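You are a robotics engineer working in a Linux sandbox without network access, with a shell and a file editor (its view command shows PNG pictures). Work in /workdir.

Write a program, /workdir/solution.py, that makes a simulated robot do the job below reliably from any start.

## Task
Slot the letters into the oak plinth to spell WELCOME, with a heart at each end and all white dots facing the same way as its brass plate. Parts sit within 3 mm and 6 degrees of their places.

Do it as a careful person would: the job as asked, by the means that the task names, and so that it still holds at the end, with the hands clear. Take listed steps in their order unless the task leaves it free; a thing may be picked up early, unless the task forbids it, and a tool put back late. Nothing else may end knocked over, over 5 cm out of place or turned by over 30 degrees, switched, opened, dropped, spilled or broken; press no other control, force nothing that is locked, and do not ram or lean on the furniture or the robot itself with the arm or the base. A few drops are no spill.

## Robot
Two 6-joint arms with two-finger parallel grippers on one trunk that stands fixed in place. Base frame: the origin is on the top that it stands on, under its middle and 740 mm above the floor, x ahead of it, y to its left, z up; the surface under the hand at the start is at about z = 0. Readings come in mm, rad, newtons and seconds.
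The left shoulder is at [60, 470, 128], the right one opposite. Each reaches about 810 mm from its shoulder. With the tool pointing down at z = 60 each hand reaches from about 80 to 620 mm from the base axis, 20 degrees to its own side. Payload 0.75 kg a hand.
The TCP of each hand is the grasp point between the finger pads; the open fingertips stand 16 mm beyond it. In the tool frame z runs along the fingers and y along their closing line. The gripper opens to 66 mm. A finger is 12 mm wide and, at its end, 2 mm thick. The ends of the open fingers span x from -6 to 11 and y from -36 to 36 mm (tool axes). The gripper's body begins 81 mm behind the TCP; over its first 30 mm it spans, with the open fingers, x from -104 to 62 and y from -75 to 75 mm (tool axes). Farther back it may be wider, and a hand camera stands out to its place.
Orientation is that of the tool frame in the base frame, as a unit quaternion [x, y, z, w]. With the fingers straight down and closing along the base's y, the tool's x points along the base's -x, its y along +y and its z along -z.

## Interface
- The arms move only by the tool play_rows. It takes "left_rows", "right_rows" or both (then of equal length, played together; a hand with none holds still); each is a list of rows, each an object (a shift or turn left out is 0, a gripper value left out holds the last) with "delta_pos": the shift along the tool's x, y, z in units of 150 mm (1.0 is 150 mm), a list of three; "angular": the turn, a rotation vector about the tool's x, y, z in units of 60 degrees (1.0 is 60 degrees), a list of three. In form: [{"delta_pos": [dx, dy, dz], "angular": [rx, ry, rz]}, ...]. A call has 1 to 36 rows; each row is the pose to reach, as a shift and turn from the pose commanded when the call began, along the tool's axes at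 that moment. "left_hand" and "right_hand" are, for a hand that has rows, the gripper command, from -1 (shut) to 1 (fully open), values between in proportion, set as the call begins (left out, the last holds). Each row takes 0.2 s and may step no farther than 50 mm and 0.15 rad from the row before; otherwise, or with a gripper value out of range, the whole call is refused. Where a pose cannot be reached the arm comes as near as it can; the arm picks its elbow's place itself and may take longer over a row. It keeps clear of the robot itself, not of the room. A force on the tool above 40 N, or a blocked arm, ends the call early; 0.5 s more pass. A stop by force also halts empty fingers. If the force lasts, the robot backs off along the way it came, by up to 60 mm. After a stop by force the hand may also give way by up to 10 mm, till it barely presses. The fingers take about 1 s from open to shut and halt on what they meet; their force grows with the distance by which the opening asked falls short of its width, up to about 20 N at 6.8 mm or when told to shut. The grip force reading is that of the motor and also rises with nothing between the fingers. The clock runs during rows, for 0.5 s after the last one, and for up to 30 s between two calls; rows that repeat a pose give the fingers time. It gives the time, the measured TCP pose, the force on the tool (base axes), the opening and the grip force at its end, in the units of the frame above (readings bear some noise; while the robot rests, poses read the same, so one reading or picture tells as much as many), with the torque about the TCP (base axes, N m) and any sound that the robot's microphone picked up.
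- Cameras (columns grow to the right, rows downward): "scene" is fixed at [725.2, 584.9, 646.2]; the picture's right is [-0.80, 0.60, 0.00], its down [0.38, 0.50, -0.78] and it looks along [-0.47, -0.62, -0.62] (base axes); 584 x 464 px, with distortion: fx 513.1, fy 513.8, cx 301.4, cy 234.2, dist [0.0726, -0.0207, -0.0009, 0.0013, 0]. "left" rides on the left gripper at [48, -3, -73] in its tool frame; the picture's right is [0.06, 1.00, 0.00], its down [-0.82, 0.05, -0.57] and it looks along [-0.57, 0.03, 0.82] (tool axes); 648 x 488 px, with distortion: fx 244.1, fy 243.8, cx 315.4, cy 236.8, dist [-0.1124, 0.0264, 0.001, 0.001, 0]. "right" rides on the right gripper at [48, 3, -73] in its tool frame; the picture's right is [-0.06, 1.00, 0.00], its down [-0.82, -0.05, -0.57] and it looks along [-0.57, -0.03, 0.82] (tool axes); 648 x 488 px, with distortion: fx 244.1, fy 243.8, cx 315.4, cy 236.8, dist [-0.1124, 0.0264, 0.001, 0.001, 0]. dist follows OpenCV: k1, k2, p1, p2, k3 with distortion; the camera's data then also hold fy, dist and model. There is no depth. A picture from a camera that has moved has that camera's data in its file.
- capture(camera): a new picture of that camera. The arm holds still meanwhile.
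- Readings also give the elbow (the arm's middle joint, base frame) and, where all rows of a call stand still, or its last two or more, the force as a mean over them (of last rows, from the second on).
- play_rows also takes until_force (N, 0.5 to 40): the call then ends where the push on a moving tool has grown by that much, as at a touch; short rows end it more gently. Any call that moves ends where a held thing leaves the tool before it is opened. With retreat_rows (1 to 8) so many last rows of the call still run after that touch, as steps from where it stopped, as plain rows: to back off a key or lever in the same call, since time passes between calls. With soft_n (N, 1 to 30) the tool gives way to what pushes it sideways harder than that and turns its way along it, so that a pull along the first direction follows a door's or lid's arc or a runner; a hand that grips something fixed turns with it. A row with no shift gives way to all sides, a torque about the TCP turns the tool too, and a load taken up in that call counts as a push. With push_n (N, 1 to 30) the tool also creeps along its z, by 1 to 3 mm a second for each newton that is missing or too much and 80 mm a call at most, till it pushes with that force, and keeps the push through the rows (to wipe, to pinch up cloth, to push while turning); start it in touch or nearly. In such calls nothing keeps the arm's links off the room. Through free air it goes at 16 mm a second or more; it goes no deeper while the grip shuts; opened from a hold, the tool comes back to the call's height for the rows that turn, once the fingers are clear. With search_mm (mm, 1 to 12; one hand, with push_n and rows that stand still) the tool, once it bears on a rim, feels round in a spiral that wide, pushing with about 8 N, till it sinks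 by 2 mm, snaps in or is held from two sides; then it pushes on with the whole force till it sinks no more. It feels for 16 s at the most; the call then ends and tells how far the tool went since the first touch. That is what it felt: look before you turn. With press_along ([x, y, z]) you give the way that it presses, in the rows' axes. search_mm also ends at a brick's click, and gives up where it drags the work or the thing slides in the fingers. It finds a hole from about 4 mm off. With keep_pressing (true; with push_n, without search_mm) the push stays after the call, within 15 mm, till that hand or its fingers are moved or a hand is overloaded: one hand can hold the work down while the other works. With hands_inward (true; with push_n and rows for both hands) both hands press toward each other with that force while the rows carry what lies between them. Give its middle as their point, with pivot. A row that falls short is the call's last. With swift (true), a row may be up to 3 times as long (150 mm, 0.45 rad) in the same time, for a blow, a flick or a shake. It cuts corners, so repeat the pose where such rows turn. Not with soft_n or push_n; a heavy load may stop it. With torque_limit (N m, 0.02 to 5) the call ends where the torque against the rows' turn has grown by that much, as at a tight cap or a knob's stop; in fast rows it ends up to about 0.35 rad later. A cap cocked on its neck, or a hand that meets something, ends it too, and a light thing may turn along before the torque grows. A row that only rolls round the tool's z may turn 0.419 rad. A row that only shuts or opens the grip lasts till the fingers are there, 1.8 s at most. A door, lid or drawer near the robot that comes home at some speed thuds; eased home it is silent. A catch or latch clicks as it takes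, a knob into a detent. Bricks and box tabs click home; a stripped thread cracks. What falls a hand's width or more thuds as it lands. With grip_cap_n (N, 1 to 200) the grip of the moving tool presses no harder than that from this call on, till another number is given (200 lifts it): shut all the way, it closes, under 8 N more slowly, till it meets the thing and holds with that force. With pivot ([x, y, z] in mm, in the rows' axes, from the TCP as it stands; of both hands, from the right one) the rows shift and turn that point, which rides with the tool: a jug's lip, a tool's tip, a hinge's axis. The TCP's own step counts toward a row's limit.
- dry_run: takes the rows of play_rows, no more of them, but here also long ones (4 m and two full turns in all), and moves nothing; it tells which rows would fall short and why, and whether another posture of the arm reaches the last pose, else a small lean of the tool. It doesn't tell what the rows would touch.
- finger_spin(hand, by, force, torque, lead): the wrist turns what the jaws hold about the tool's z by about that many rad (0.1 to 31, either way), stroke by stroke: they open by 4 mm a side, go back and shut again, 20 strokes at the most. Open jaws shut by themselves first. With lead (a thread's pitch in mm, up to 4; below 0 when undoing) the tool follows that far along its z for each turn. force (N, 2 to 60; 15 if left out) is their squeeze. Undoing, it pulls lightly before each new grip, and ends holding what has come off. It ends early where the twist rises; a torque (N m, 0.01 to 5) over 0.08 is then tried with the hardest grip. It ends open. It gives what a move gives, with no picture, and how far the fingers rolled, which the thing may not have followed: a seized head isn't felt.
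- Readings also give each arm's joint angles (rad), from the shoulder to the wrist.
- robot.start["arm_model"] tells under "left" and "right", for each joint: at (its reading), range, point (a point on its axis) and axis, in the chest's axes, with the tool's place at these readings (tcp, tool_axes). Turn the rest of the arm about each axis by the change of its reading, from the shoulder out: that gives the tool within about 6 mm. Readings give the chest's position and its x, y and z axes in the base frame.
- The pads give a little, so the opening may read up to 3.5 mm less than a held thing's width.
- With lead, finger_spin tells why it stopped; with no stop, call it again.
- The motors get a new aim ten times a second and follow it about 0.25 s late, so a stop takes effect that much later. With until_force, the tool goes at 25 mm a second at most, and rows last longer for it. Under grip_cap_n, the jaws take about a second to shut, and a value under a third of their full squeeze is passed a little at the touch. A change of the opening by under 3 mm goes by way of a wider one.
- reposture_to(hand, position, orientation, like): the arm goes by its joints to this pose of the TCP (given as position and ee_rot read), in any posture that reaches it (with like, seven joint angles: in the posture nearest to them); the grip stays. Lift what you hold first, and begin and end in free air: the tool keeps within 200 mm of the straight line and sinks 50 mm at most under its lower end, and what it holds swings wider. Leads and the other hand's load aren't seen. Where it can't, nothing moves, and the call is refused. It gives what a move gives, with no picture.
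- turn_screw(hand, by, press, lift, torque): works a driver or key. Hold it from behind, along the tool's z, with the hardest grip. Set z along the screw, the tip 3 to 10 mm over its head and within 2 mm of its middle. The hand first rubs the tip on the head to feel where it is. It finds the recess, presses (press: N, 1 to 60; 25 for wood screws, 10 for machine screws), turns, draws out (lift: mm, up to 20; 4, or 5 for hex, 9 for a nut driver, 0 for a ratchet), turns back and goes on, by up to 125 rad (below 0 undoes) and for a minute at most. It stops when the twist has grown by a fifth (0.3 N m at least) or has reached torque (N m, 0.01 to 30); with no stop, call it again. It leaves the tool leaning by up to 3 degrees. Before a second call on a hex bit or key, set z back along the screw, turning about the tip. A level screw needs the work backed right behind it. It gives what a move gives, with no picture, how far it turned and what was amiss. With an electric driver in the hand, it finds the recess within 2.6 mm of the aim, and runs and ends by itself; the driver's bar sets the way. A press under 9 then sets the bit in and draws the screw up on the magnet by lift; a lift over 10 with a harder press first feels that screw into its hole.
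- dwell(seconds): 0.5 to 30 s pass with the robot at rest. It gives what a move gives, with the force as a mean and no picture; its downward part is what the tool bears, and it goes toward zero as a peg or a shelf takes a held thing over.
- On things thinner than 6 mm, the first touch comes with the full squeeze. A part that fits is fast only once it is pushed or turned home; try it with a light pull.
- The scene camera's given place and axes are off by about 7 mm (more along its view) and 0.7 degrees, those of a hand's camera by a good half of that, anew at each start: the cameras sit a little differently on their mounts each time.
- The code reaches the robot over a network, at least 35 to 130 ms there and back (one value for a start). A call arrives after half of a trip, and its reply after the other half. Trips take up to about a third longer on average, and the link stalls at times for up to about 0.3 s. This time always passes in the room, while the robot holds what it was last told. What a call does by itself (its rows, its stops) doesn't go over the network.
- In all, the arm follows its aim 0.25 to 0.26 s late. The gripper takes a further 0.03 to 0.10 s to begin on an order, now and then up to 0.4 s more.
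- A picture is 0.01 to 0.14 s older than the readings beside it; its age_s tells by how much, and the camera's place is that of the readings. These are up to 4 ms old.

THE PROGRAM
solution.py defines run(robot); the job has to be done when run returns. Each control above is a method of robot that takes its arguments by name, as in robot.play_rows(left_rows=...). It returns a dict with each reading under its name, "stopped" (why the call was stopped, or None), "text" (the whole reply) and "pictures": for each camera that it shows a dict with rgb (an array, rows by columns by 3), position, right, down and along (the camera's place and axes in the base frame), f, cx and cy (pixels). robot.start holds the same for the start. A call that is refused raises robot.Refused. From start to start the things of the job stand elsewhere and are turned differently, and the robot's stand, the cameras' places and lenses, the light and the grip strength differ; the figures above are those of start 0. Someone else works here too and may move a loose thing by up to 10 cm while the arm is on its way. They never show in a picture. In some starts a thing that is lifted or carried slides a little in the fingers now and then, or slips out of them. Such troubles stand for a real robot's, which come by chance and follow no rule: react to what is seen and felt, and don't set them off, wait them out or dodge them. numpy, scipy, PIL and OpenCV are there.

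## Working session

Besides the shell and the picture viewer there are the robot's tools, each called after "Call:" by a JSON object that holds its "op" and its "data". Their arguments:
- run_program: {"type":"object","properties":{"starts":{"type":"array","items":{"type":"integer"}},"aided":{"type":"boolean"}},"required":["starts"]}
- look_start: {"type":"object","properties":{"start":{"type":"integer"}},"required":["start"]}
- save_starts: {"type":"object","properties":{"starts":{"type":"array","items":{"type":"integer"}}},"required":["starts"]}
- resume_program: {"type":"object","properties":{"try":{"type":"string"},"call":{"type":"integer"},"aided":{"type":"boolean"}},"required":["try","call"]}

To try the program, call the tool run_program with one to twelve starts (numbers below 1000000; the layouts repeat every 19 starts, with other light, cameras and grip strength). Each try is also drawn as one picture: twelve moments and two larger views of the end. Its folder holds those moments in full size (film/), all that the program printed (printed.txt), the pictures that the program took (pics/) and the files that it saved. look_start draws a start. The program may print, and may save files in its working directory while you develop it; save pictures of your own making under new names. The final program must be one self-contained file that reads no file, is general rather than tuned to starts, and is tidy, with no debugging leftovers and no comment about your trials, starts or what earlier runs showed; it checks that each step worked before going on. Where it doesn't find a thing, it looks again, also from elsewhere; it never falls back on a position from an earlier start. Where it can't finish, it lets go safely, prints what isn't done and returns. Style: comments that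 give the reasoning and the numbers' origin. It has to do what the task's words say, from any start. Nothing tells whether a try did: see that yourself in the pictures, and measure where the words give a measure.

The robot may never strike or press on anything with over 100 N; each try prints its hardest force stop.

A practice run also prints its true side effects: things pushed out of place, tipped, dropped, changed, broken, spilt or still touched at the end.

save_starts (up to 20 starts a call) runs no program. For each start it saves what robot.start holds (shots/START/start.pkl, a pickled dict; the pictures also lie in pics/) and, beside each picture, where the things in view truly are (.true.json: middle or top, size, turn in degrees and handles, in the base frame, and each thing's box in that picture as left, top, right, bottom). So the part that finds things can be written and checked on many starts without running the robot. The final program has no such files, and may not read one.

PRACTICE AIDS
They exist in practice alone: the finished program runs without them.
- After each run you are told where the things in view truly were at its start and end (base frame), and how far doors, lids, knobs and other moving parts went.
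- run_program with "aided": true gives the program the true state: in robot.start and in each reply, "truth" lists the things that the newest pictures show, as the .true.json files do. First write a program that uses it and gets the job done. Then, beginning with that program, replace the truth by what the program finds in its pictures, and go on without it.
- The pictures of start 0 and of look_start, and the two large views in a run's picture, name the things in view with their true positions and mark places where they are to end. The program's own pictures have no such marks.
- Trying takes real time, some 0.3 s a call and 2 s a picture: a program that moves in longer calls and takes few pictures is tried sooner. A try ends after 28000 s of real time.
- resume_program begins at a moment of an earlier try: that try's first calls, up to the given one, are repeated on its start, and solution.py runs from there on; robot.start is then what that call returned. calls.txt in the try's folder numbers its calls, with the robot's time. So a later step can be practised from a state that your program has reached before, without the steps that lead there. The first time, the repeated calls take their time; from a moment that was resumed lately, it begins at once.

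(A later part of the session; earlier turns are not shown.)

```bash
cd /workdir; cat src/10_geometry.py src/20_kinematics.py src/25_arm.py
```

```text
import itertools
from collections import Counter, namedtuple
from contextlib import contextmanager

import cv2
import numpy as np
from scipy import ndimage
from scipy.spatial.transform import Rotation

# ---------------------------------------------------------------------------
# Rigid motions.  Lengths are in mm, angles in rad, poses are 4 x 4 matrices.
# ---------------------------------------------------------------------------

DEG = np.pi / 180
UP = np.array([0.0, 0.0, 1.0])


def rot_x(a):
    c, s = np.cos(a), np.sin(a)
    return np.array([[1.0, 0, 0], [0, c, -s], [0, s, c]])


def rot_y(a):
    c, s = np.cos(a), np.sin(a)
    return np.array([[c, 0, s], [0, 1.0, 0], [-s, 0, c]])


def rot_z(a):
    c, s = np.cos(a), np.sin(a)
    return np.array([[c, -s, 0], [s, c, 0], [0, 0, 1.0]])


def pose(rot=None, at=(0, 0, 0)):
    out = np.eye(4)
    if rot is not None:
        out[:3, :3] = rot
    out[:3, 3] = at
    return out


def aimed_tool(yaw, tilt, at=(0, 0, 0)):
    """A tool that points down, turned and tilted by so many degrees."""
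    return pose(rot_z(yaw * DEG) @ rot_y(np.pi + tilt * DEG), at)


def inverse(t):
    return pose(t[:3, :3].T, -t[:3, :3].T @ t[:3, 3])


def apply(t, points):
    return points @ t[:3, :3].T + t[:3, 3]


def shifted(t, by):
    return pose(t[:3, :3], t[:3, 3] + by)


def from_twist(x):
    """The pose of a shift x[:3] and a rotation vector x[3:]."""
    return pose(cv2.Rodrigues(np.array(x[3:], float))[0], x[:3])


def to_twist(t):
    return np.r_[t[:3, 3], Rotation.from_matrix(t[:3, :3]).as_rotvec()]


def gap(a, b):
    """Distance and angle between two poses."""
    cos = (np.sum(a[:3, :3] * b[:3, :3]) - 1) / 2
    return np.linalg.norm(a[:3, 3] - b[:3, 3]), np.arccos(np.clip(cos, -1, 1))


def between(a, b, share):
    return a @ from_twist(share * to_twist(inverse(a) @ b))


def adjoint(t):
    """Takes a small twist given in the frame t to the frame in which t is given."""
    rot = t[:3, :3]
    out = np.zeros((6, 6))
    out[:3, :3] = out[3:, 3:] = rot
    out[:3, 3:] = np.cross(t[:3, 3], rot.T).T
    return out


def unit(v):
    return v / np.maximum(np.linalg.norm(v, axis=-1, keepdims=True), 1e-9)


def heading(t):
    return np.arctan2(t[1, 0], t[0, 0])


def wrap(a):
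    return (a + np.pi) % (2 * np.pi) - np.pi


# ---------------------------------------------------------------------------
# Arm kinematics.  The lengths and limits are those of robot.start["arm_model"];
# its third joint is a dummy and is left out.  The left arm mirrors the right.
# ---------------------------------------------------------------------------

HANDS = ("right", "left")
MIRROR = {"right": 1.0, "left": -1.0}
SHOULDER = {"right": np.array([60.0, -470.0, 128.0]), "left": np.array([60.0, 470.0, 128.0])}
UPPER_ARM = np.array([59.55, 0.0, 300.0])
KINK = np.arctan2(UPPER_ARM[0], UPPER_ARM[2])
FOREARM = 300.0
WRIST_TO_TCP = 199.8
JOINT_LOW = np.array([-3.054, -1.815, 0.035, -3.054, -1.832, -3.054])
JOINT_HIGH = np.array([3.054, 1.221, 3.106, 3.054, 2.199, 3.054])
REAL_JOINTS = [0, 1, 3, 4, 5, 6]


def other(hand):
    return HANDS[hand == "right"]


def chain(hand, q):
    """The tool's pose, and a point on each joint's axis and that axis."""
    side, shoulder = MIRROR[hand], SHOULDER[hand]
    waist = rot_z(side * q[0])
    upper = waist @ rot_y(q[1])
    elbow = shoulder + upper @ UPPER_ARM
    fore = upper @ rot_y(q[2])
    wrist = elbow + FOREARM * fore[:, 2]
    rolled = fore @ rot_z(side * q[3])
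    bent = rolled @ rot_y(q[4])
    tool = pose(bent @ rot_z(side * q[5]), wrist + WRIST_TO_TCP * bent[:, 2])
    points = np.array([shoulder, shoulder, elbow, wrist, wrist, wrist])
    axes = np.array([side * UP, waist[:, 1], waist[:, 1], side * fore[:, 2], rolled[:, 1], side * bent[:, 2]])
    return tool, points, axes


def forward(hand, q):
    return chain(hand, q)[0]


def jacobian(hand, q):
    """The tool's pose, and its twist in its own axes for a turn of each joint."""
    tool, points, axes = chain(hand, q)
    rot = tool[:3, :3]
    return tool, np.c_[np.cross(axes, tool[:3, 3] - points) @ rot, axes @ rot].T


def backward(hand, tools):
    """Joint angles for one tool pose or an array of them, elbow up and wrist bent down; NaN where it is too far."""
    side = MIRROR[hand]
    x, y, z = np.moveaxis(tools[..., :3, 3] - WRIST_TO_TCP * tools[..., :3, 2] - SHOULDER[hand], -1, 0)
    upper = np.linalg.norm(UPPER_ARM)
    cos = (x * x + y * y + z * z - upper ** 2 - FOREARM ** 2) / (2 * upper * FOREARM)
    fold = np.arccos(np.where(np.abs(cos) < 1, cos, np.nan))
    waist = np.arctan2(y, x)
    lift = np.arctan2(np.hypot(x, y), z) - np.arctan2(FOREARM * np.sin(fold), upper + FOREARM * cos) - KINK
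    pitch = lift + fold + KINK
    along = np.stack([np.cos(waist) * np.sin(pitch), np.sin(waist) * np.sin(pitch), np.cos(pitch)], -1)
    across = np.stack([-np.sin(waist), np.cos(waist), 0 * waist], -1)
    rest = np.stack([np.cross(across, along), across, along], -2) @ tools[..., :3, :3]
    return np.stack([side * waist, lift, fold + KINK, side * np.arctan2(rest[..., 1, 2], rest[..., 0, 2]),
                     np.arccos(np.clip(rest[..., 2, 2], -1, 1)),
                     side * np.arctan2(rest[..., 2, 1], -rest[..., 2, 0])], -1)


def strain(q):
    """A cost that rises near a joint's limit and near a straight elbow or wrist; infinite at them."""
    spare = np.minimum(q - JOINT_LOW, JOINT_HIGH - q).min(-1)
    bend = np.minimum(q[..., 2] - KINK, q[..., 4])
    cost = (np.maximum(0.2 - spare, 0) / 0.15) ** 2 + (np.maximum(0.6 - bend, 0) / 0.3) ** 2
    return np.where((spare > 0.05) & (bend > 0.22), cost, np.inf)


# ---------------------------------------------------------------------------
# Moving an arm
# ---------------------------------------------------------------------------

class Setback(Exception):
    """A step didn't work; the job goes on from a fresh look."""


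class NoWay(Setback):
    """A move wasn't begun, as its way isn't clear."""


class Arm:
    """Drives one arm to given joint readings.

    Friction lets each soft joint rest anywhere within a band round its aim, and the arm's weight
    shifts and widens that band.  So each joint is aimed beyond its goal by the edge of the band
    towards which it moves.
    """

    # Aim minus reading of a rising and of a falling joint (mrad), fitted to some hundred moves:
    # a fixed part, and a part for each metre of the gripper's lever about the joint.
    EDGE = np.array([[3, 8.7, 8.5, 3.5, 3, 4], [-3, -4, -12.8, -3.5, -3, -3.5]]) / 1000
    EDGE_BY_LEVER = np.array([[0, -29, -23, -105, -85, 0], [0, -80, 0, -105, -85, 0]]) / 1000
    # The joints read in steps of 1.5 mrad.
    GRAIN = 0.0008

    def __init__(self, robot, hand):
        self.robot, self.hand = robot, hand
        # What the last moves have shown the edges to differ by.
        self.drift = np.zeros((2, 6))
        self.verdicts = {}
        self.read(robot.start)
        self.aim = self.q

    def edges(self, q):
        tool, points, axes = chain(self.hand, q)
        levers = np.sum(np.cross(apply(tool, -110 * UP) - points, -UP) * axes, 1) / 1000
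        return self.EDGE + self.EDGE_BY_LEVER * levers + self.drift

    def read(self, reply):
        self.q = np.array(reply[self.hand + "_joint angles"])[REAL_JOINTS]
        self.opening = reply[self.hand + "_opening"]
        self.grip = reply[self.hand + "_finger_force"]
        self.force = np.array(reply[self.hand + "_wrist_force"])

    def call(self, control, **arguments):
        try:
            reply = control(**arguments)
        except self.robot.Refused as refusal:
            raise Setback(f"a move was refused: {refusal}") from refusal
        self.read(reply)
        return reply

    def sync(self):
        """Rows count from the commanded pose, which no reading tells; a move by joints sets it."""
        self.aim = self.q + self.edges(self.q).mean(0)
        tool = forward(self.hand, self.aim)
        self.call(self.robot.reposture_to, hand=self.hand, position=tool[:3, 3].tolist(),
                  orientation=Rotation.from_matrix(tool[:3, :3]).as_quat().tolist(),
                  like=np.insert(self.aim, 2, 0.0).tolist())

    def rows(self, aims):
        here = inverse(forward(self.hand, self.aim))
        twists = [to_twist(here @ forward(self.hand, aim)) for aim in aims]
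        return {self.hand + "_rows": [{"delta_pos": (t[:3] / 150).tolist(), "angular": (t[3:] / (60 * DEG)).tolist()}
                                      for t in twists]}

    def play(self, aims, **options):
        """Plays aims, in as many calls as it takes to keep each under 36 rows and half a turn."""
        while aims:
            here = forward(self.hand, self.aim)
            count = next((k for k, aim in enumerate(aims) if k == 36 or gap(here, forward(self.hand, aim))[1] > 2.9),
                         len(aims))
            reply = self.call(self.robot.play_rows, **self.rows(aims[:count]), **options)
            self.aim, aims = aims[count - 1], aims[count:]
            # No joint's band reaches farther than 0.05 rad.
            if reply["stopped"] or np.abs(self.aim - self.q).max() > 0.1:
                self.aim = self.q
                raise Setback(reply["stopped"] or "the arm fell short")

    def may_follow(self, path):
        """Whether the robot, which keeps the arm off its own body by rules of its own, allows a path."""
        key = tuple(np.round(path[-1], 2))
        if key not in self.verdicts:
            text = self.robot.dry_run(**self.rows([q + self.edges(q).mean(0) for q in path]))["text"]
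            # The first row leads straight to the path, as the real move won't, so its failure means little.
            self.verdicts[key] = "fall short" not in text or "(row 1:" in text and "no clear posture" not in text
        return self.verdicts[key]

    def fingers(self, opening):
        self.play([self.aim], **{self.hand + "_hand": 2 * opening / FULL_OPENING - 1})

    def feel_for_hole(self):
        """Presses lightly down and feels round in a spiral."""
        down = -forward(self.hand, self.aim)[2, :3]
        self.call(self.robot.play_rows, **self.rows([self.aim]), push_n=8, search_mm=7, press_along=down.tolist())
        self.sync()

    def follow(self, path, step=45.0, learn=True):
        """Moves along a list of joint readings, by at most step (mm) a row."""
        self.drift *= np.exp(-np.abs(path[-1] - self.q).max() / 0.5)
        aims, q, joints = [self.aim], self.q, np.arange(6)
        falls, moved = np.zeros(6, int), np.zeros(6, bool)
        for goal in subdivide(self.hand, [self.q] + list(path), 10.0)[1:]:
            moves = np.abs(goal - q) > self.GRAIN
            falls, moved = np.where(moves, goal < q, falls), moved | moves
            # A joint that turns back crosses its band before it moves.
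            lead = self.edges(goal)[falls, joints]
            aims += [np.where(moves, q + lead, aims[-1]), np.where(moves, goal + lead, aims[-1])]
            q = np.where(moves, goal, q)
        self.play(paced(self.hand, aims, step))
        if learn:
            self.drift[falls, joints] += moved * 0.6 * (q - self.q).clip(-0.01, 0.01)


def lengths(hand, path):
    """The steps of a joint path in mm.  A row may go 50 mm or 0.15 rad, so a rad counts as 330 mm."""
    tools = [forward(hand, q) for q in path]
    steps = np.array([gap(a, b) for a, b in zip(tools, tools[1:])]) * [1, 330]
    return np.maximum(steps.max(1), 200 * np.abs(np.diff(path, axis=0)).max(1))


def subdivide(hand, path, step):
    """Fills a joint path in with points about step (mm) apart."""
    out = [path[0]]
    for a, b in zip(path, path[1:]):
        count = int(lengths(hand, np.linspace(a, b, 5)).sum() / step) + 1
        out += list(np.linspace(a, b, count + 1)[1:])
    return out


def paced(hand, path, step):
    """Rows along a joint path.  They shorten to 2 mm at its end, as the arm stops wide of a long row."""
    along = np.r_[0, np.cumsum(lengths(hand, path) + 1e-9)]
    left = [0.0]
    while left[-1] < along[-1]:
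        left.append(left[-1] + min(step, 2 + 0.45 * left[-1]))
    marks = along[-1] * (1 - np.array(left[-2::-1]) / left[-1])
    return list(np.array([np.interp(marks, along, joint) for joint in np.transpose(path)]).T)
```

```bash
cd /workdir; cat src/30_shapes.py src/40_view.py
```

```text
# ---------------------------------------------------------------------------
# The parts.  Each is an outline in its x (reading direction) and z (up), 18 mm
# thick along y, with the dots on the -y face and the origin under the tenon.
# The outlines were measured on pictures rectified to the parts' faces.
# ---------------------------------------------------------------------------

HALF_THICK = 9.0
COLLAR_TOP = 19.6
TOP = 79.0
# Tenon and collar.  The tenon's lowest 2.5 mm are bevelled all round, which guides it into a socket.
FOOT = [(-14, 2.5), (-11.5, 0), (11.5, 0), (14, 2.5), (14, 15), (24, 15),
        (24, COLLAR_TOP), (-24, COLLAR_TOP), (-24, 15), (-14, 15)]
SOCKET_DEPTH = 14.0
PAINT, WOOD = 1, 2


def mirrored(right_half):
    """A symmetric outline from its right half, which is listed from the bottom up."""
    return right_half + [(-x, z) for x, z in right_half[::-1] if x]


def oval(x, z, half_width, half_height, first, last):
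    angles = np.linspace(first, last, int(abs(last - first) / 14) + 1) * DEG
    return [(x + half_width * np.cos(a), max(z + half_height * np.sin(a), COLLAR_TOP)) for a in angles]


# Counter-clockwise round the paint; a second outline is a hole.
OUTLINES = {
    "W": [mirrored([(0, 41), (6.5, COLLAR_TOP), (15.7, COLLAR_TOP), (25.6, TOP), (15.7, TOP), (9.8, 45.3),
                    (3.3, 69.3)])],
    "E": [[(-18.6, COLLAR_TOP), (18.6, COLLAR_TOP), (18.6, 30), (-7.2, 30), (-7.2, 44.3), (13.6, 44.3),
           (13.6, 54.3), (-7.2, 54.3), (-7.2, 68.9), (18.6, 68.9), (18.6, TOP), (-18.6, TOP)]],
    "L": [[(-18.6, COLLAR_TOP), (18.6, COLLAR_TOP), (18.6, 30), (-7.2, 30), (-7.2, TOP), (-18.6, TOP)]],
    "C": [oval(0, 49, 22.6, 30, 29, 331) + oval(0, 49, 11.8, 19.6, 323, 37)],
    "O": [oval(0, 49, 22.3, 30, 0, 345), oval(0, 49, 11.8, 19.5, 345, 0)],
    "M": [mirrored([(0, 32.4), (13.7, 53.9), (13.7, COLLAR_TOP), (24, COLLAR_TOP), (24, TOP), (15, TOP),
                    (0, 50.3)])],
    "T": [mirrored([(5.9, COLLAR_TOP), (5.9, 69), (21.8, 69), (21.8, TOP)])],
    "heart": [mirrored([(5, COLLAR_TOP), (12.5, 27.5), (19.5, 35.5), (23, 41.5), (24.3, 48.5), (23, 54.5),
                        (19.5, 59), (15, 61.8), (10, 62.6), (5, 61), (1.5, 57.5), (0, 55.5)])],
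}
SYMMETRIC = ("W", "O", "M", "T", "heart")
# The sockets' contents as read from the plate's side, and the one spare letter.
WORD = ("heart", "W", "E", "L", "C", "O", "M", "E", "heart")
SPARE = "T"


class Shape:
    """A part's solid, with what is needed to find it in pictures."""

    CELL = 0.25
    CORNER = np.array([-40.0, -12.0])

    def __init__(self, name):
        self.name = name
        self.colour = "pink" if name == "heart" else "green"
        self.outlines = [np.array(outline, float) for outline in OUTLINES[name]]
        self.labels = np.zeros((420, 320), np.uint8)
        for label, outlines in ((WOOD, [np.array(FOOT)]), (PAINT, self.outlines)):
            cells = [np.round((o - self.CORNER) / self.CELL * 16).astype(np.int32) for o in outlines]
            cv2.fillPoly(self.labels, cells, label, shift=4)
        solid = self.labels > 0
        self.distance = self.CELL * (ndimage.distance_transform_edt(~solid)
                                     - ndimage.distance_transform_edt(solid)).astype(np.float32)
        self.paint_depth = self.CELL * ndimage.distance_transform_edt(self.labels == PAINT).astype(np.float32)
        self.corners = np.concatenate(self.outlines + [np.array(FOOT)])
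        self.half = np.array([np.abs(self.corners[:, 0]).max(), HALF_THICK, self.corners[:, 1].max() / 2])
        self.middle = np.array([0, 0, self.half[2]])
        self.weight_at = self.lift(self.grid(2.0, PAINT, WOOD), [0]).mean(0)
        self.paint_points = self.lift(self.grid(5.0, PAINT), [-5.5, 5.5])
        self.foot_points = self.lift(self.grid(5.0, WOOD), [-5.5, 5.5])
        face = self.grid(1.5, PAINT)
        self.face_points = face[self.lookup(self.paint_depth, face) > 2.5]
        self.hull = self.corners[cv2.convexHull(self.corners.astype(np.float32), returnPoints=False)[:, 0]]
        self.hull_points = self.lift(self.hull, [-HALF_THICK, HALF_THICK])
        self.make_edges()
        self.make_rests()

    def lookup(self, table, flat):
        """A table's values at points (x, z) of the outline's plane."""
        cells = (flat - self.CORNER) / self.CELL + 0.5
        return table[cells[..., 1].clip(0, 419).astype(int), cells[..., 0].clip(0, 319).astype(int)]

    def grid(self, spacing, *labels):
        flat = np.stack(np.meshgrid(np.arange(-30 + spacing / 2, 30, spacing), np.arange(spacing / 2, 80, spacing)), -1)
        return flat[np.isin(self.lookup(self.labels, flat), labels)]

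    @staticmethod
    def lift(flat, depths):
        return np.concatenate([np.insert(np.asarray(flat, float), 1, y, axis=1) for y in depths])

    def clearance(self, points):
        """Roughly how far points, in the part's frame, are outside it."""
        flat = points[..., ::2]
        near = flat.clip(self.CORNER + 1, self.CORNER + [79, 104])
        a = self.lookup(self.distance, near) + np.linalg.norm(flat - near, axis=-1)
        b = np.abs(points[..., 1]) - HALF_THICK
        return np.hypot(np.maximum(a, 0), np.maximum(b, 0)) + np.minimum(np.maximum(a, b), 0)

    def make_edges(self):
        """Points along all edges: place, direction, the two faces' normals, label, and whether it is convex."""
        rows, across = [], np.array([0, 1.0, 0])
        for label, outline in [(PAINT, o) for o in self.outlines] + [(WOOD, np.array(FOOT, float))]:
            corners = self.lift(outline, [0])
            sides = np.roll(corners, -1, 0) - corners
            normals = np.cross(across, unit(sides))
            for k, (corner, side, normal) in enumerate(zip(corners, sides, normals)):
                if label == WOOD and min(corner[2], corner[2] + side[2]) < 1:
                    continue  # the bevel lies in shadow
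                joint = label == PAINT and max(corner[2], corner[2] + side[2]) < COLLAR_TOP + 0.1
                count = max(1, int(round(np.linalg.norm(side) / 4)))
                for point in corner + side * (np.arange(count)[:, None] + 0.5) / count:
                    if label == WOOD and self.lookup(self.labels, (point + normal)[::2]) == PAINT:
                        continue
                    for y in (-1, 1):
                        rows.append((point + y * HALF_THICK * across, unit(side), y * across,
                                     y * across if joint else normal, -UP if joint else y * across + normal,
                                     label, not joint, joint))
                before = normals[k - 1]
                joint = label == PAINT and corner[2] < COLLAR_TOP + 0.1
                if joint:
                    before, normal = UP, (normal if abs(normal[0]) > abs(before[0]) else before)
                convex = not joint and np.cross(sides[k - 1], side)[1] < 0
                if abs(normal[0]) > 1e-3 or not joint:
                    for y in (-6, -2, 2, 6):
                        rows.append((corner + y * across, across, before, normal,
                                     normal - UP if joint else before + normal, label, convex, joint))
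        columns = [np.array(column) for column in zip(*rows)]
        self.edge_at, self.edge_along, self.edge_first, self.edge_second, self.edge_out = columns[:5]
        self.edge_label, self.edge_convex, self.edge_joint = columns[5:]
        self.edge_sharp = np.sum(self.edge_first * self.edge_second, 1) < 0.6

    def make_rests(self):
        """The poses in which it can lie on the table, turned so that its middle is over the origin; upright first."""
        turns, steady = [np.eye(3), rot_x(np.pi / 2), rot_x(-np.pi / 2)], [True] * 3
        for a, b in zip(self.hull, np.roll(self.hull, -1, 0)):
            length = np.linalg.norm(b - a)
            share = (self.weight_at[::2] - a) @ (b - a) / length ** 2
            turn = rot_y(np.arctan2(*(b - a)[::-1]))
            if length > 8 and 0 < share < 1 and turn[2, 2] < 0.9:
                turns.append(turn)
                # Some sides carry it only just, and it rolls off them when it is let go.
                steady.append(length * min(share, 1 - share) > 8)
        self.rests = []
        for turn in turns:
            middle = turn @ self.middle
            self.rests.append(pose(turn, (-middle[0], -middle[1], -(self.hull_points @ turn[2]).min())))
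        self.steady_rests = list(itertools.compress(self.rests, steady))

    def cast(self, starts, ways, depth=False):
        """The label that each ray (part's frame, unit direction) meets first, or 0; with depth, also how far it runs."""
        low, high = self.middle - self.half, self.middle + self.half
        ways = np.where(np.abs(ways) < 1e-6, 1e-6, ways)
        a, b = (low - starts) / ways, (high - starts) / ways
        enter, leave = np.maximum(np.minimum(a, b).max(-1), 0), np.maximum(a, b).min(-1)
        met = np.zeros(len(ways), np.uint8)
        some = np.flatnonzero(leave > enter)
        reach = enter[some, None] + (leave - enter)[some, None] * np.linspace(0.01, 0.99, 14)
        flat = np.broadcast_to(starts, ways.shape)[some, None, ::2] + reach[..., None] * ways[some, None, ::2]
        labels = self.lookup(self.labels, flat)
        first = np.arange(len(some)), np.argmax(labels > 0, 1)
        met[some], enter[some] = labels[first], reach[first]
        return (met, enter) if depth else met


SHAPES = {name: Shape(name) for name in OUTLINES}


# ---------------------------------------------------------------------------
# The gripper, in the tool's frame, as measured with the other hand's camera
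# ---------------------------------------------------------------------------

FULL_OPENING = 66.0
# Sections of a finger: z, its span in x, and its span in y beyond half the opening.
FINGER = np.array([(16, -2, 8, 0, 2.5), (0, -6, 11, 0.5, 10), (-20, -16, 17, 3, 22), (-32, -22, 21, 4, 28),
                   (-45, -29, 29, 5, 31), (-57, -25, 25, 6, 32), (-76, -20, 20, 6, 32)], float)
# Rail, camera on its stalk, motor, the block on the far side with its arm, and the wrist: low and high corners.
BODY = np.array([((-22, -78, -98), (26, 78, -76)), ((20, -11, -96), (62, 11, -73)),
                 ((-36, -36, -166), (22, 36, -97)), ((-104, -26, -134), (-58, 26, -96)),
                 ((-60, -16, -132), (-34, 16, -112)), ((-36, -36, -225), (36, 36, -166))], float)


def finger_sections(opening, heights):
    """The corners of both fingers' sections at these z: 2 fingers x heights x 4 corners x 3."""
    x0, x1, y0, y1 = (np.interp(heights, FINGER[::-1, 0], FINGER[::-1, k]) for k in range(1, 5))
    one = np.stack([np.stack([x, y + opening / 2, heights], -1)
                    for x, y in ((x0, y0), (x1, y0), (x1, y1), (x0, y1))], 1)
    return np.stack([one, one * [1, -1, 1]])


def finger_points(opening):
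    """Points on the fingers' skin, close enough that no 10 mm stroke passes between them."""
    corners = finger_sections(opening, np.array([16, 11, 6, 0, -7, -14, -22, -30, -38, -46, -56, -66.0]))
    following = np.roll(corners, -1, 2)
    return np.concatenate([corners, (2 * corners + following)[:, 2:] / 3,
                           (corners + 2 * following)[:, 4:] / 3], 1).reshape(-1, 3)


def box_skin(low, high, spacing):
    axes = [np.linspace(a, b, int(np.ceil((b - a) / spacing)) + 1) for a, b in zip(low, high)]
    points = np.stack(np.meshgrid(*axes), -1).reshape(-1, 3)
    return points[np.any((points == low) | (points == high), 1)]


BODY_POINTS = np.concatenate([box_skin(low, high, 17.0 if high[2] > -100 else 25.0) for low, high in BODY])
# The gripper's outermost points as seen from the side; the lowest of them tells its height over the table.
OUTPOSTS = np.array([(-2, 0, 16), (8, 0, 16), (62, 0, -73), (-104, 0, -96)], float)


# ---------------------------------------------------------------------------
# Pictures
# ---------------------------------------------------------------------------

def sample(image, pixels, blend=cv2.INTER_LINEAR):
    """The values of an image at an array of (column, row) pairs."""
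    flat = pixels.reshape(-1, 2).astype(np.float32)
    if not len(flat):
        return np.zeros(pixels.shape[:-1] + image.shape[2:], image.dtype)
    grid = np.resize(flat, (-(-len(flat) // 256), 256, 2))  # remap wants short sides
    values = cv2.remap(image, grid, None, blend, borderMode=cv2.BORDER_REPLICATE)
    return values.reshape((-1,) + image.shape[2:])[:len(flat)].reshape(pixels.shape[:-1] + image.shape[2:])


# Mixes of red, green and blue that are high on a thing and low round it.  Being linear, they
# put a blurred edge at its true place.
GLOW = np.array([0.5, 0.5, -0.35], np.float32)
TINT = {"green": np.array([-0.6, 1.0, -0.4], np.float32), "pink": np.array([0.55, -1.2, 0.65], np.float32)}


# Shares of a colour hold in light and shade; the 20 keeps the grain of dark pixels out.  The limits
# lie about midway between the palest paint and the most tinted table.
def is_green(c):
    r, g, b = c[..., 0], c[..., 1], c[..., 2]
    # Lit green turns cyan as it is clipped.
    return (g - np.maximum(r, b) > 0.07 * (g + 20)) | (g > 190) & (g - r > 49)


def is_pink(c):
    r, g, b = c[..., 0], c[..., 1], c[..., 2]
    # Lit pink pales as its red is clipped, which begins at 190 in a picture's corners.  It is then
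    # lighter than the table, and its blue tells it from wood and from the lamps' warm glare.
    pale = (c @ TINT["pink"] > np.interp(r, (170, 200), (19, 12))) & (r > 130) & (b > g)
    return (np.minimum(0.5 * (r - g), 2 * (b - g) + 0.15 * r) > 0.085 * (r + 20)) | pale


def woodness(c):
    return np.minimum(c[..., 1] - c[..., 2], 3 * (c[..., 0] - c[..., 1]) + 15) / (c[..., 1] + 20)


def may_be_wood(c):
    """Lit wood may be burnt out to a white of any tint."""
    return (woodness(c) > 0.02) | (c[..., :2].min(-1) > 195)


def is_paint(colour, c):
    return is_green(c) if colour == "green" else is_pink(c)


def any_paint(c):
    return is_green(c) | is_pink(c)


def is_untold(c):
    """A lit face may be burnt out to white, and a heart's shaded one takes on a brown from the wood."""
    r, g, b = c[..., 0], c[..., 1], c[..., 2]
    # Wood has its green over a third of the way from its blue to its red.
    brown = (r - g > 0.17 * (r + 20)) & (g - b < 0.3 * (r - b))
    return ((c.min(-1) > 190) | brown) & ~any_paint(c)


# The kinds of pixels; 0 is the table and all else.
WOODEN, PAINTED, UNTOLD = 1, {"green": 2, "pink": 3}, 4


def camera_pose(picture):
    u, _, vt = np.linalg.svd(np.array([picture["right"], picture["down"], picture["along"]]).T)
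    return pose(u @ vt, picture["position"])


class View:
    """One picture, with its lens, its colour maps and the best known pose of its camera."""

    def __init__(self, camera, picture, joints=None):
        self.camera, self.joints = camera, joints
        self.eye = self.opening = None
        self.read = camera_pose(picture)
        self.pose = self.read
        self.slack = np.zeros(6)
        self.focal = np.array([picture["f"], picture.get("fy", picture["f"])])
        self.centre = np.array([picture["cx"], picture["cy"]])
        self.dist = np.array(picture.get("dist", np.zeros(5)), float)
        self.rgb = np.ascontiguousarray(picture["rgb"], np.uint8)
        self.size = np.array(self.rgb.shape[1::-1])
        self.fingers, self.covered = np.zeros((2,) + self.rgb.shape[:2], np.uint8)
        smooth = cv2.GaussianBlur(self.rgb.astype(np.float32), (0, 0), 0.7)
        self.kinds = (WOODEN * (woodness(smooth) > 0.1)).astype(np.uint8)
        for colour, kind in PAINTED.items():
            paint = is_paint(colour, smooth).astype(np.uint8)
            # The white dots count as paint.
            dots = cv2.morphologyEx(paint, cv2.MORPH_CLOSE, cv2.getStructuringElement(cv2.MORPH_ELLIPSE, (9, 9)))
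            around = cv2.blur(smooth.min(2) * paint, (11, 11)) / (cv2.blur(paint.astype(np.float32), (11, 11)) + 1e-3)
            self.kinds[(paint > 0) | (dots > 0) & (smooth.min(2) > 1.15 * around) & (self.kinds == 0)] = kind
        self.kinds[(self.kinds == 0) & is_untold(smooth)] = UNTOLD

    def kind_at(self, pixels):
        return sample(self.kinds, pixels, cv2.INTER_NEAREST)

    def new_kind_at(self, pixels):
        """Like kind_at, but paint that a known part accounts for tells nothing."""
        kind = self.kind_at(pixels)
        return np.where((kind > WOODEN) & (sample(self.covered, pixels, cv2.INTER_NEAREST) > 0), UNTOLD, kind)

    def colours(self, pixels):
        return sample(self.rgb, pixels).astype(np.float32)

    def mask_fingers(self, eye, opening):
        """Marks where the hand's own fingers and rail hide the room.  eye: the camera's pose in the tool's frame."""
        self.eye, self.opening = eye, opening
        sections = finger_sections(opening, np.linspace(16, -76, 24))
        pieces = [finger[k:k + 2].reshape(-1, 3) for finger in sections for k in range(23)]
        pieces += [box_skin((-22, y, -98), (26, y + 26, -76), 6.0) for y in range(-78, 78, 26)]
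        self.fingers = self.shadow([apply(inverse(eye), piece) for piece in pieces])

    def mask_parts(self, parts):
        self.covered = self.shadow([self.local(apply(part.pose, part.shape.hull_points)) for part in parts])

    def shadow(self, pieces):
        """The pixels that convex pieces, given in the camera's frame, cover or come within 4 px of."""
        mask = np.zeros(self.rgb.shape[:2], np.uint8)
        for points in pieces:
            points = points[points[:, 2] > 8]
            if len(points) > 2:
                cv2.fillConvexPoly(mask, cv2.convexHull(self.lens(points).round().astype(np.int32)), 1)
        return cv2.dilate(mask, np.ones((9, 9), np.uint8))

    def shows(self, points, margin=2.0):
        """Which of these points, in the camera's frame, are in the picture and not behind a finger."""
        pixels = self.lens(points)
        return (points[..., 2] > 20) & self.inside(pixels, margin) & (sample(self.fingers, pixels) == 0)

    def lens(self, points):
        """Pixels of points that are given in the camera's frame."""
        z = np.maximum(points[..., 2], 1.0)
        x, y = points[..., 0] / z, points[..., 1] / z
        r2 = np.minimum(x * x + y * y, 4.0)  # the lens model ends outside the picture
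        k1, k2, p1, p2, k3 = self.dist
        k = 1 + r2 * (k1 + r2 * (k2 + r2 * k3))
        bent = np.stack([x * k + 2 * p1 * x * y + p2 * (r2 + 2 * x * x),
                         y * k + p1 * (r2 + 2 * y * y) + 2 * p2 * x * y], -1)
        return bent * self.focal + self.centre

    def lens_slope(self, points):
        """Pixels, and their derivative by the points."""
        near = self.lens(points[:, None] + np.r_[np.zeros((1, 3)), 0.01 * np.eye(3)])
        return near[:, 0], (near[:, 1:] - near[:, :1]).transpose(0, 2, 1) / 0.01

    def local(self, points):
        return (points - self.pose[:3, 3]) @ self.pose[:3, :3]

    def project(self, points):
        return self.lens(self.local(points))

    def inside(self, pixels, margin=2.0):
        return np.all((pixels > margin) & (pixels < self.size - 1 - margin), -1)

    def rays(self, pixels):
        """Unit directions, in the camera's frame, of pixels."""
        matrix = np.array([[self.focal[0], 0, self.centre[0]], [0, self.focal[1], self.centre[1]], [0, 0, 1]])
        flat = cv2.undistortPointsIter(np.array(pixels, float).reshape(-1, 1, 2), matrix, self.dist, None, None,
                                       (cv2.TERM_CRITERIA_COUNT, 20, 0)).reshape(-1, 2)
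        return unit(np.c_[flat, np.ones(len(flat))])

    def edge_normals(self, points, along, outward):
        """Pixels of edge points (camera frame), the edges' outward normals there, and the pixels' slope."""
        pixels, slope = self.lens_slope(points)
        tangent = unit(np.einsum("nij,nj->ni", slope, along))
        normal = tangent[:, ::-1] * [1, -1]
        flip = np.einsum("ni,nij,nj->n", normal, slope, outward) < 0
        normal[flip] *= -1
        return pixels, normal, slope


def find_steps(view, mix, pixels, normals, reach):
    """Along each normal, the offset and size of the steepest fall of a colour mix (None: of any change)."""
    offsets = np.arange(-reach - 1, reach + 1.1, 0.5)
    line = pixels[:, None] + offsets[:, None] * normals[:, None]
    side = (normals[:, ::-1] * [1, -1])[:, None]
    profile = view.colours(np.stack([line - side, line, line + side])).mean(0)
    fall, offsets = profile[:, :-4] - profile[:, 4:], offsets[2:-2]
    fall = np.linalg.norm(fall, axis=-1) if mix is None else fall @ mix
    peak = np.zeros(fall.shape, bool)
    peak[:, 1:-1] = (fall[:, 1:-1] >= fall[:, :-2]) & (fall[:, 1:-1] >= fall[:, 2:])
    # Of several steps the nearer is the likelier.
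    best = np.argmax(peak * fall * np.exp(-0.5 * (offsets / reach) ** 2), 1).clip(1, len(offsets) - 2)
    rows = np.arange(len(pixels))
    a, b, c = fall[rows, best - 1], fall[rows, best], fall[rows, best + 1]
    fine = (0.5 * (a - c) / np.minimum(a - 2 * b + c, -1e-6)).clip(-1, 1)
    return offsets[best] + 0.5 * fine, b * peak[rows, best]
```

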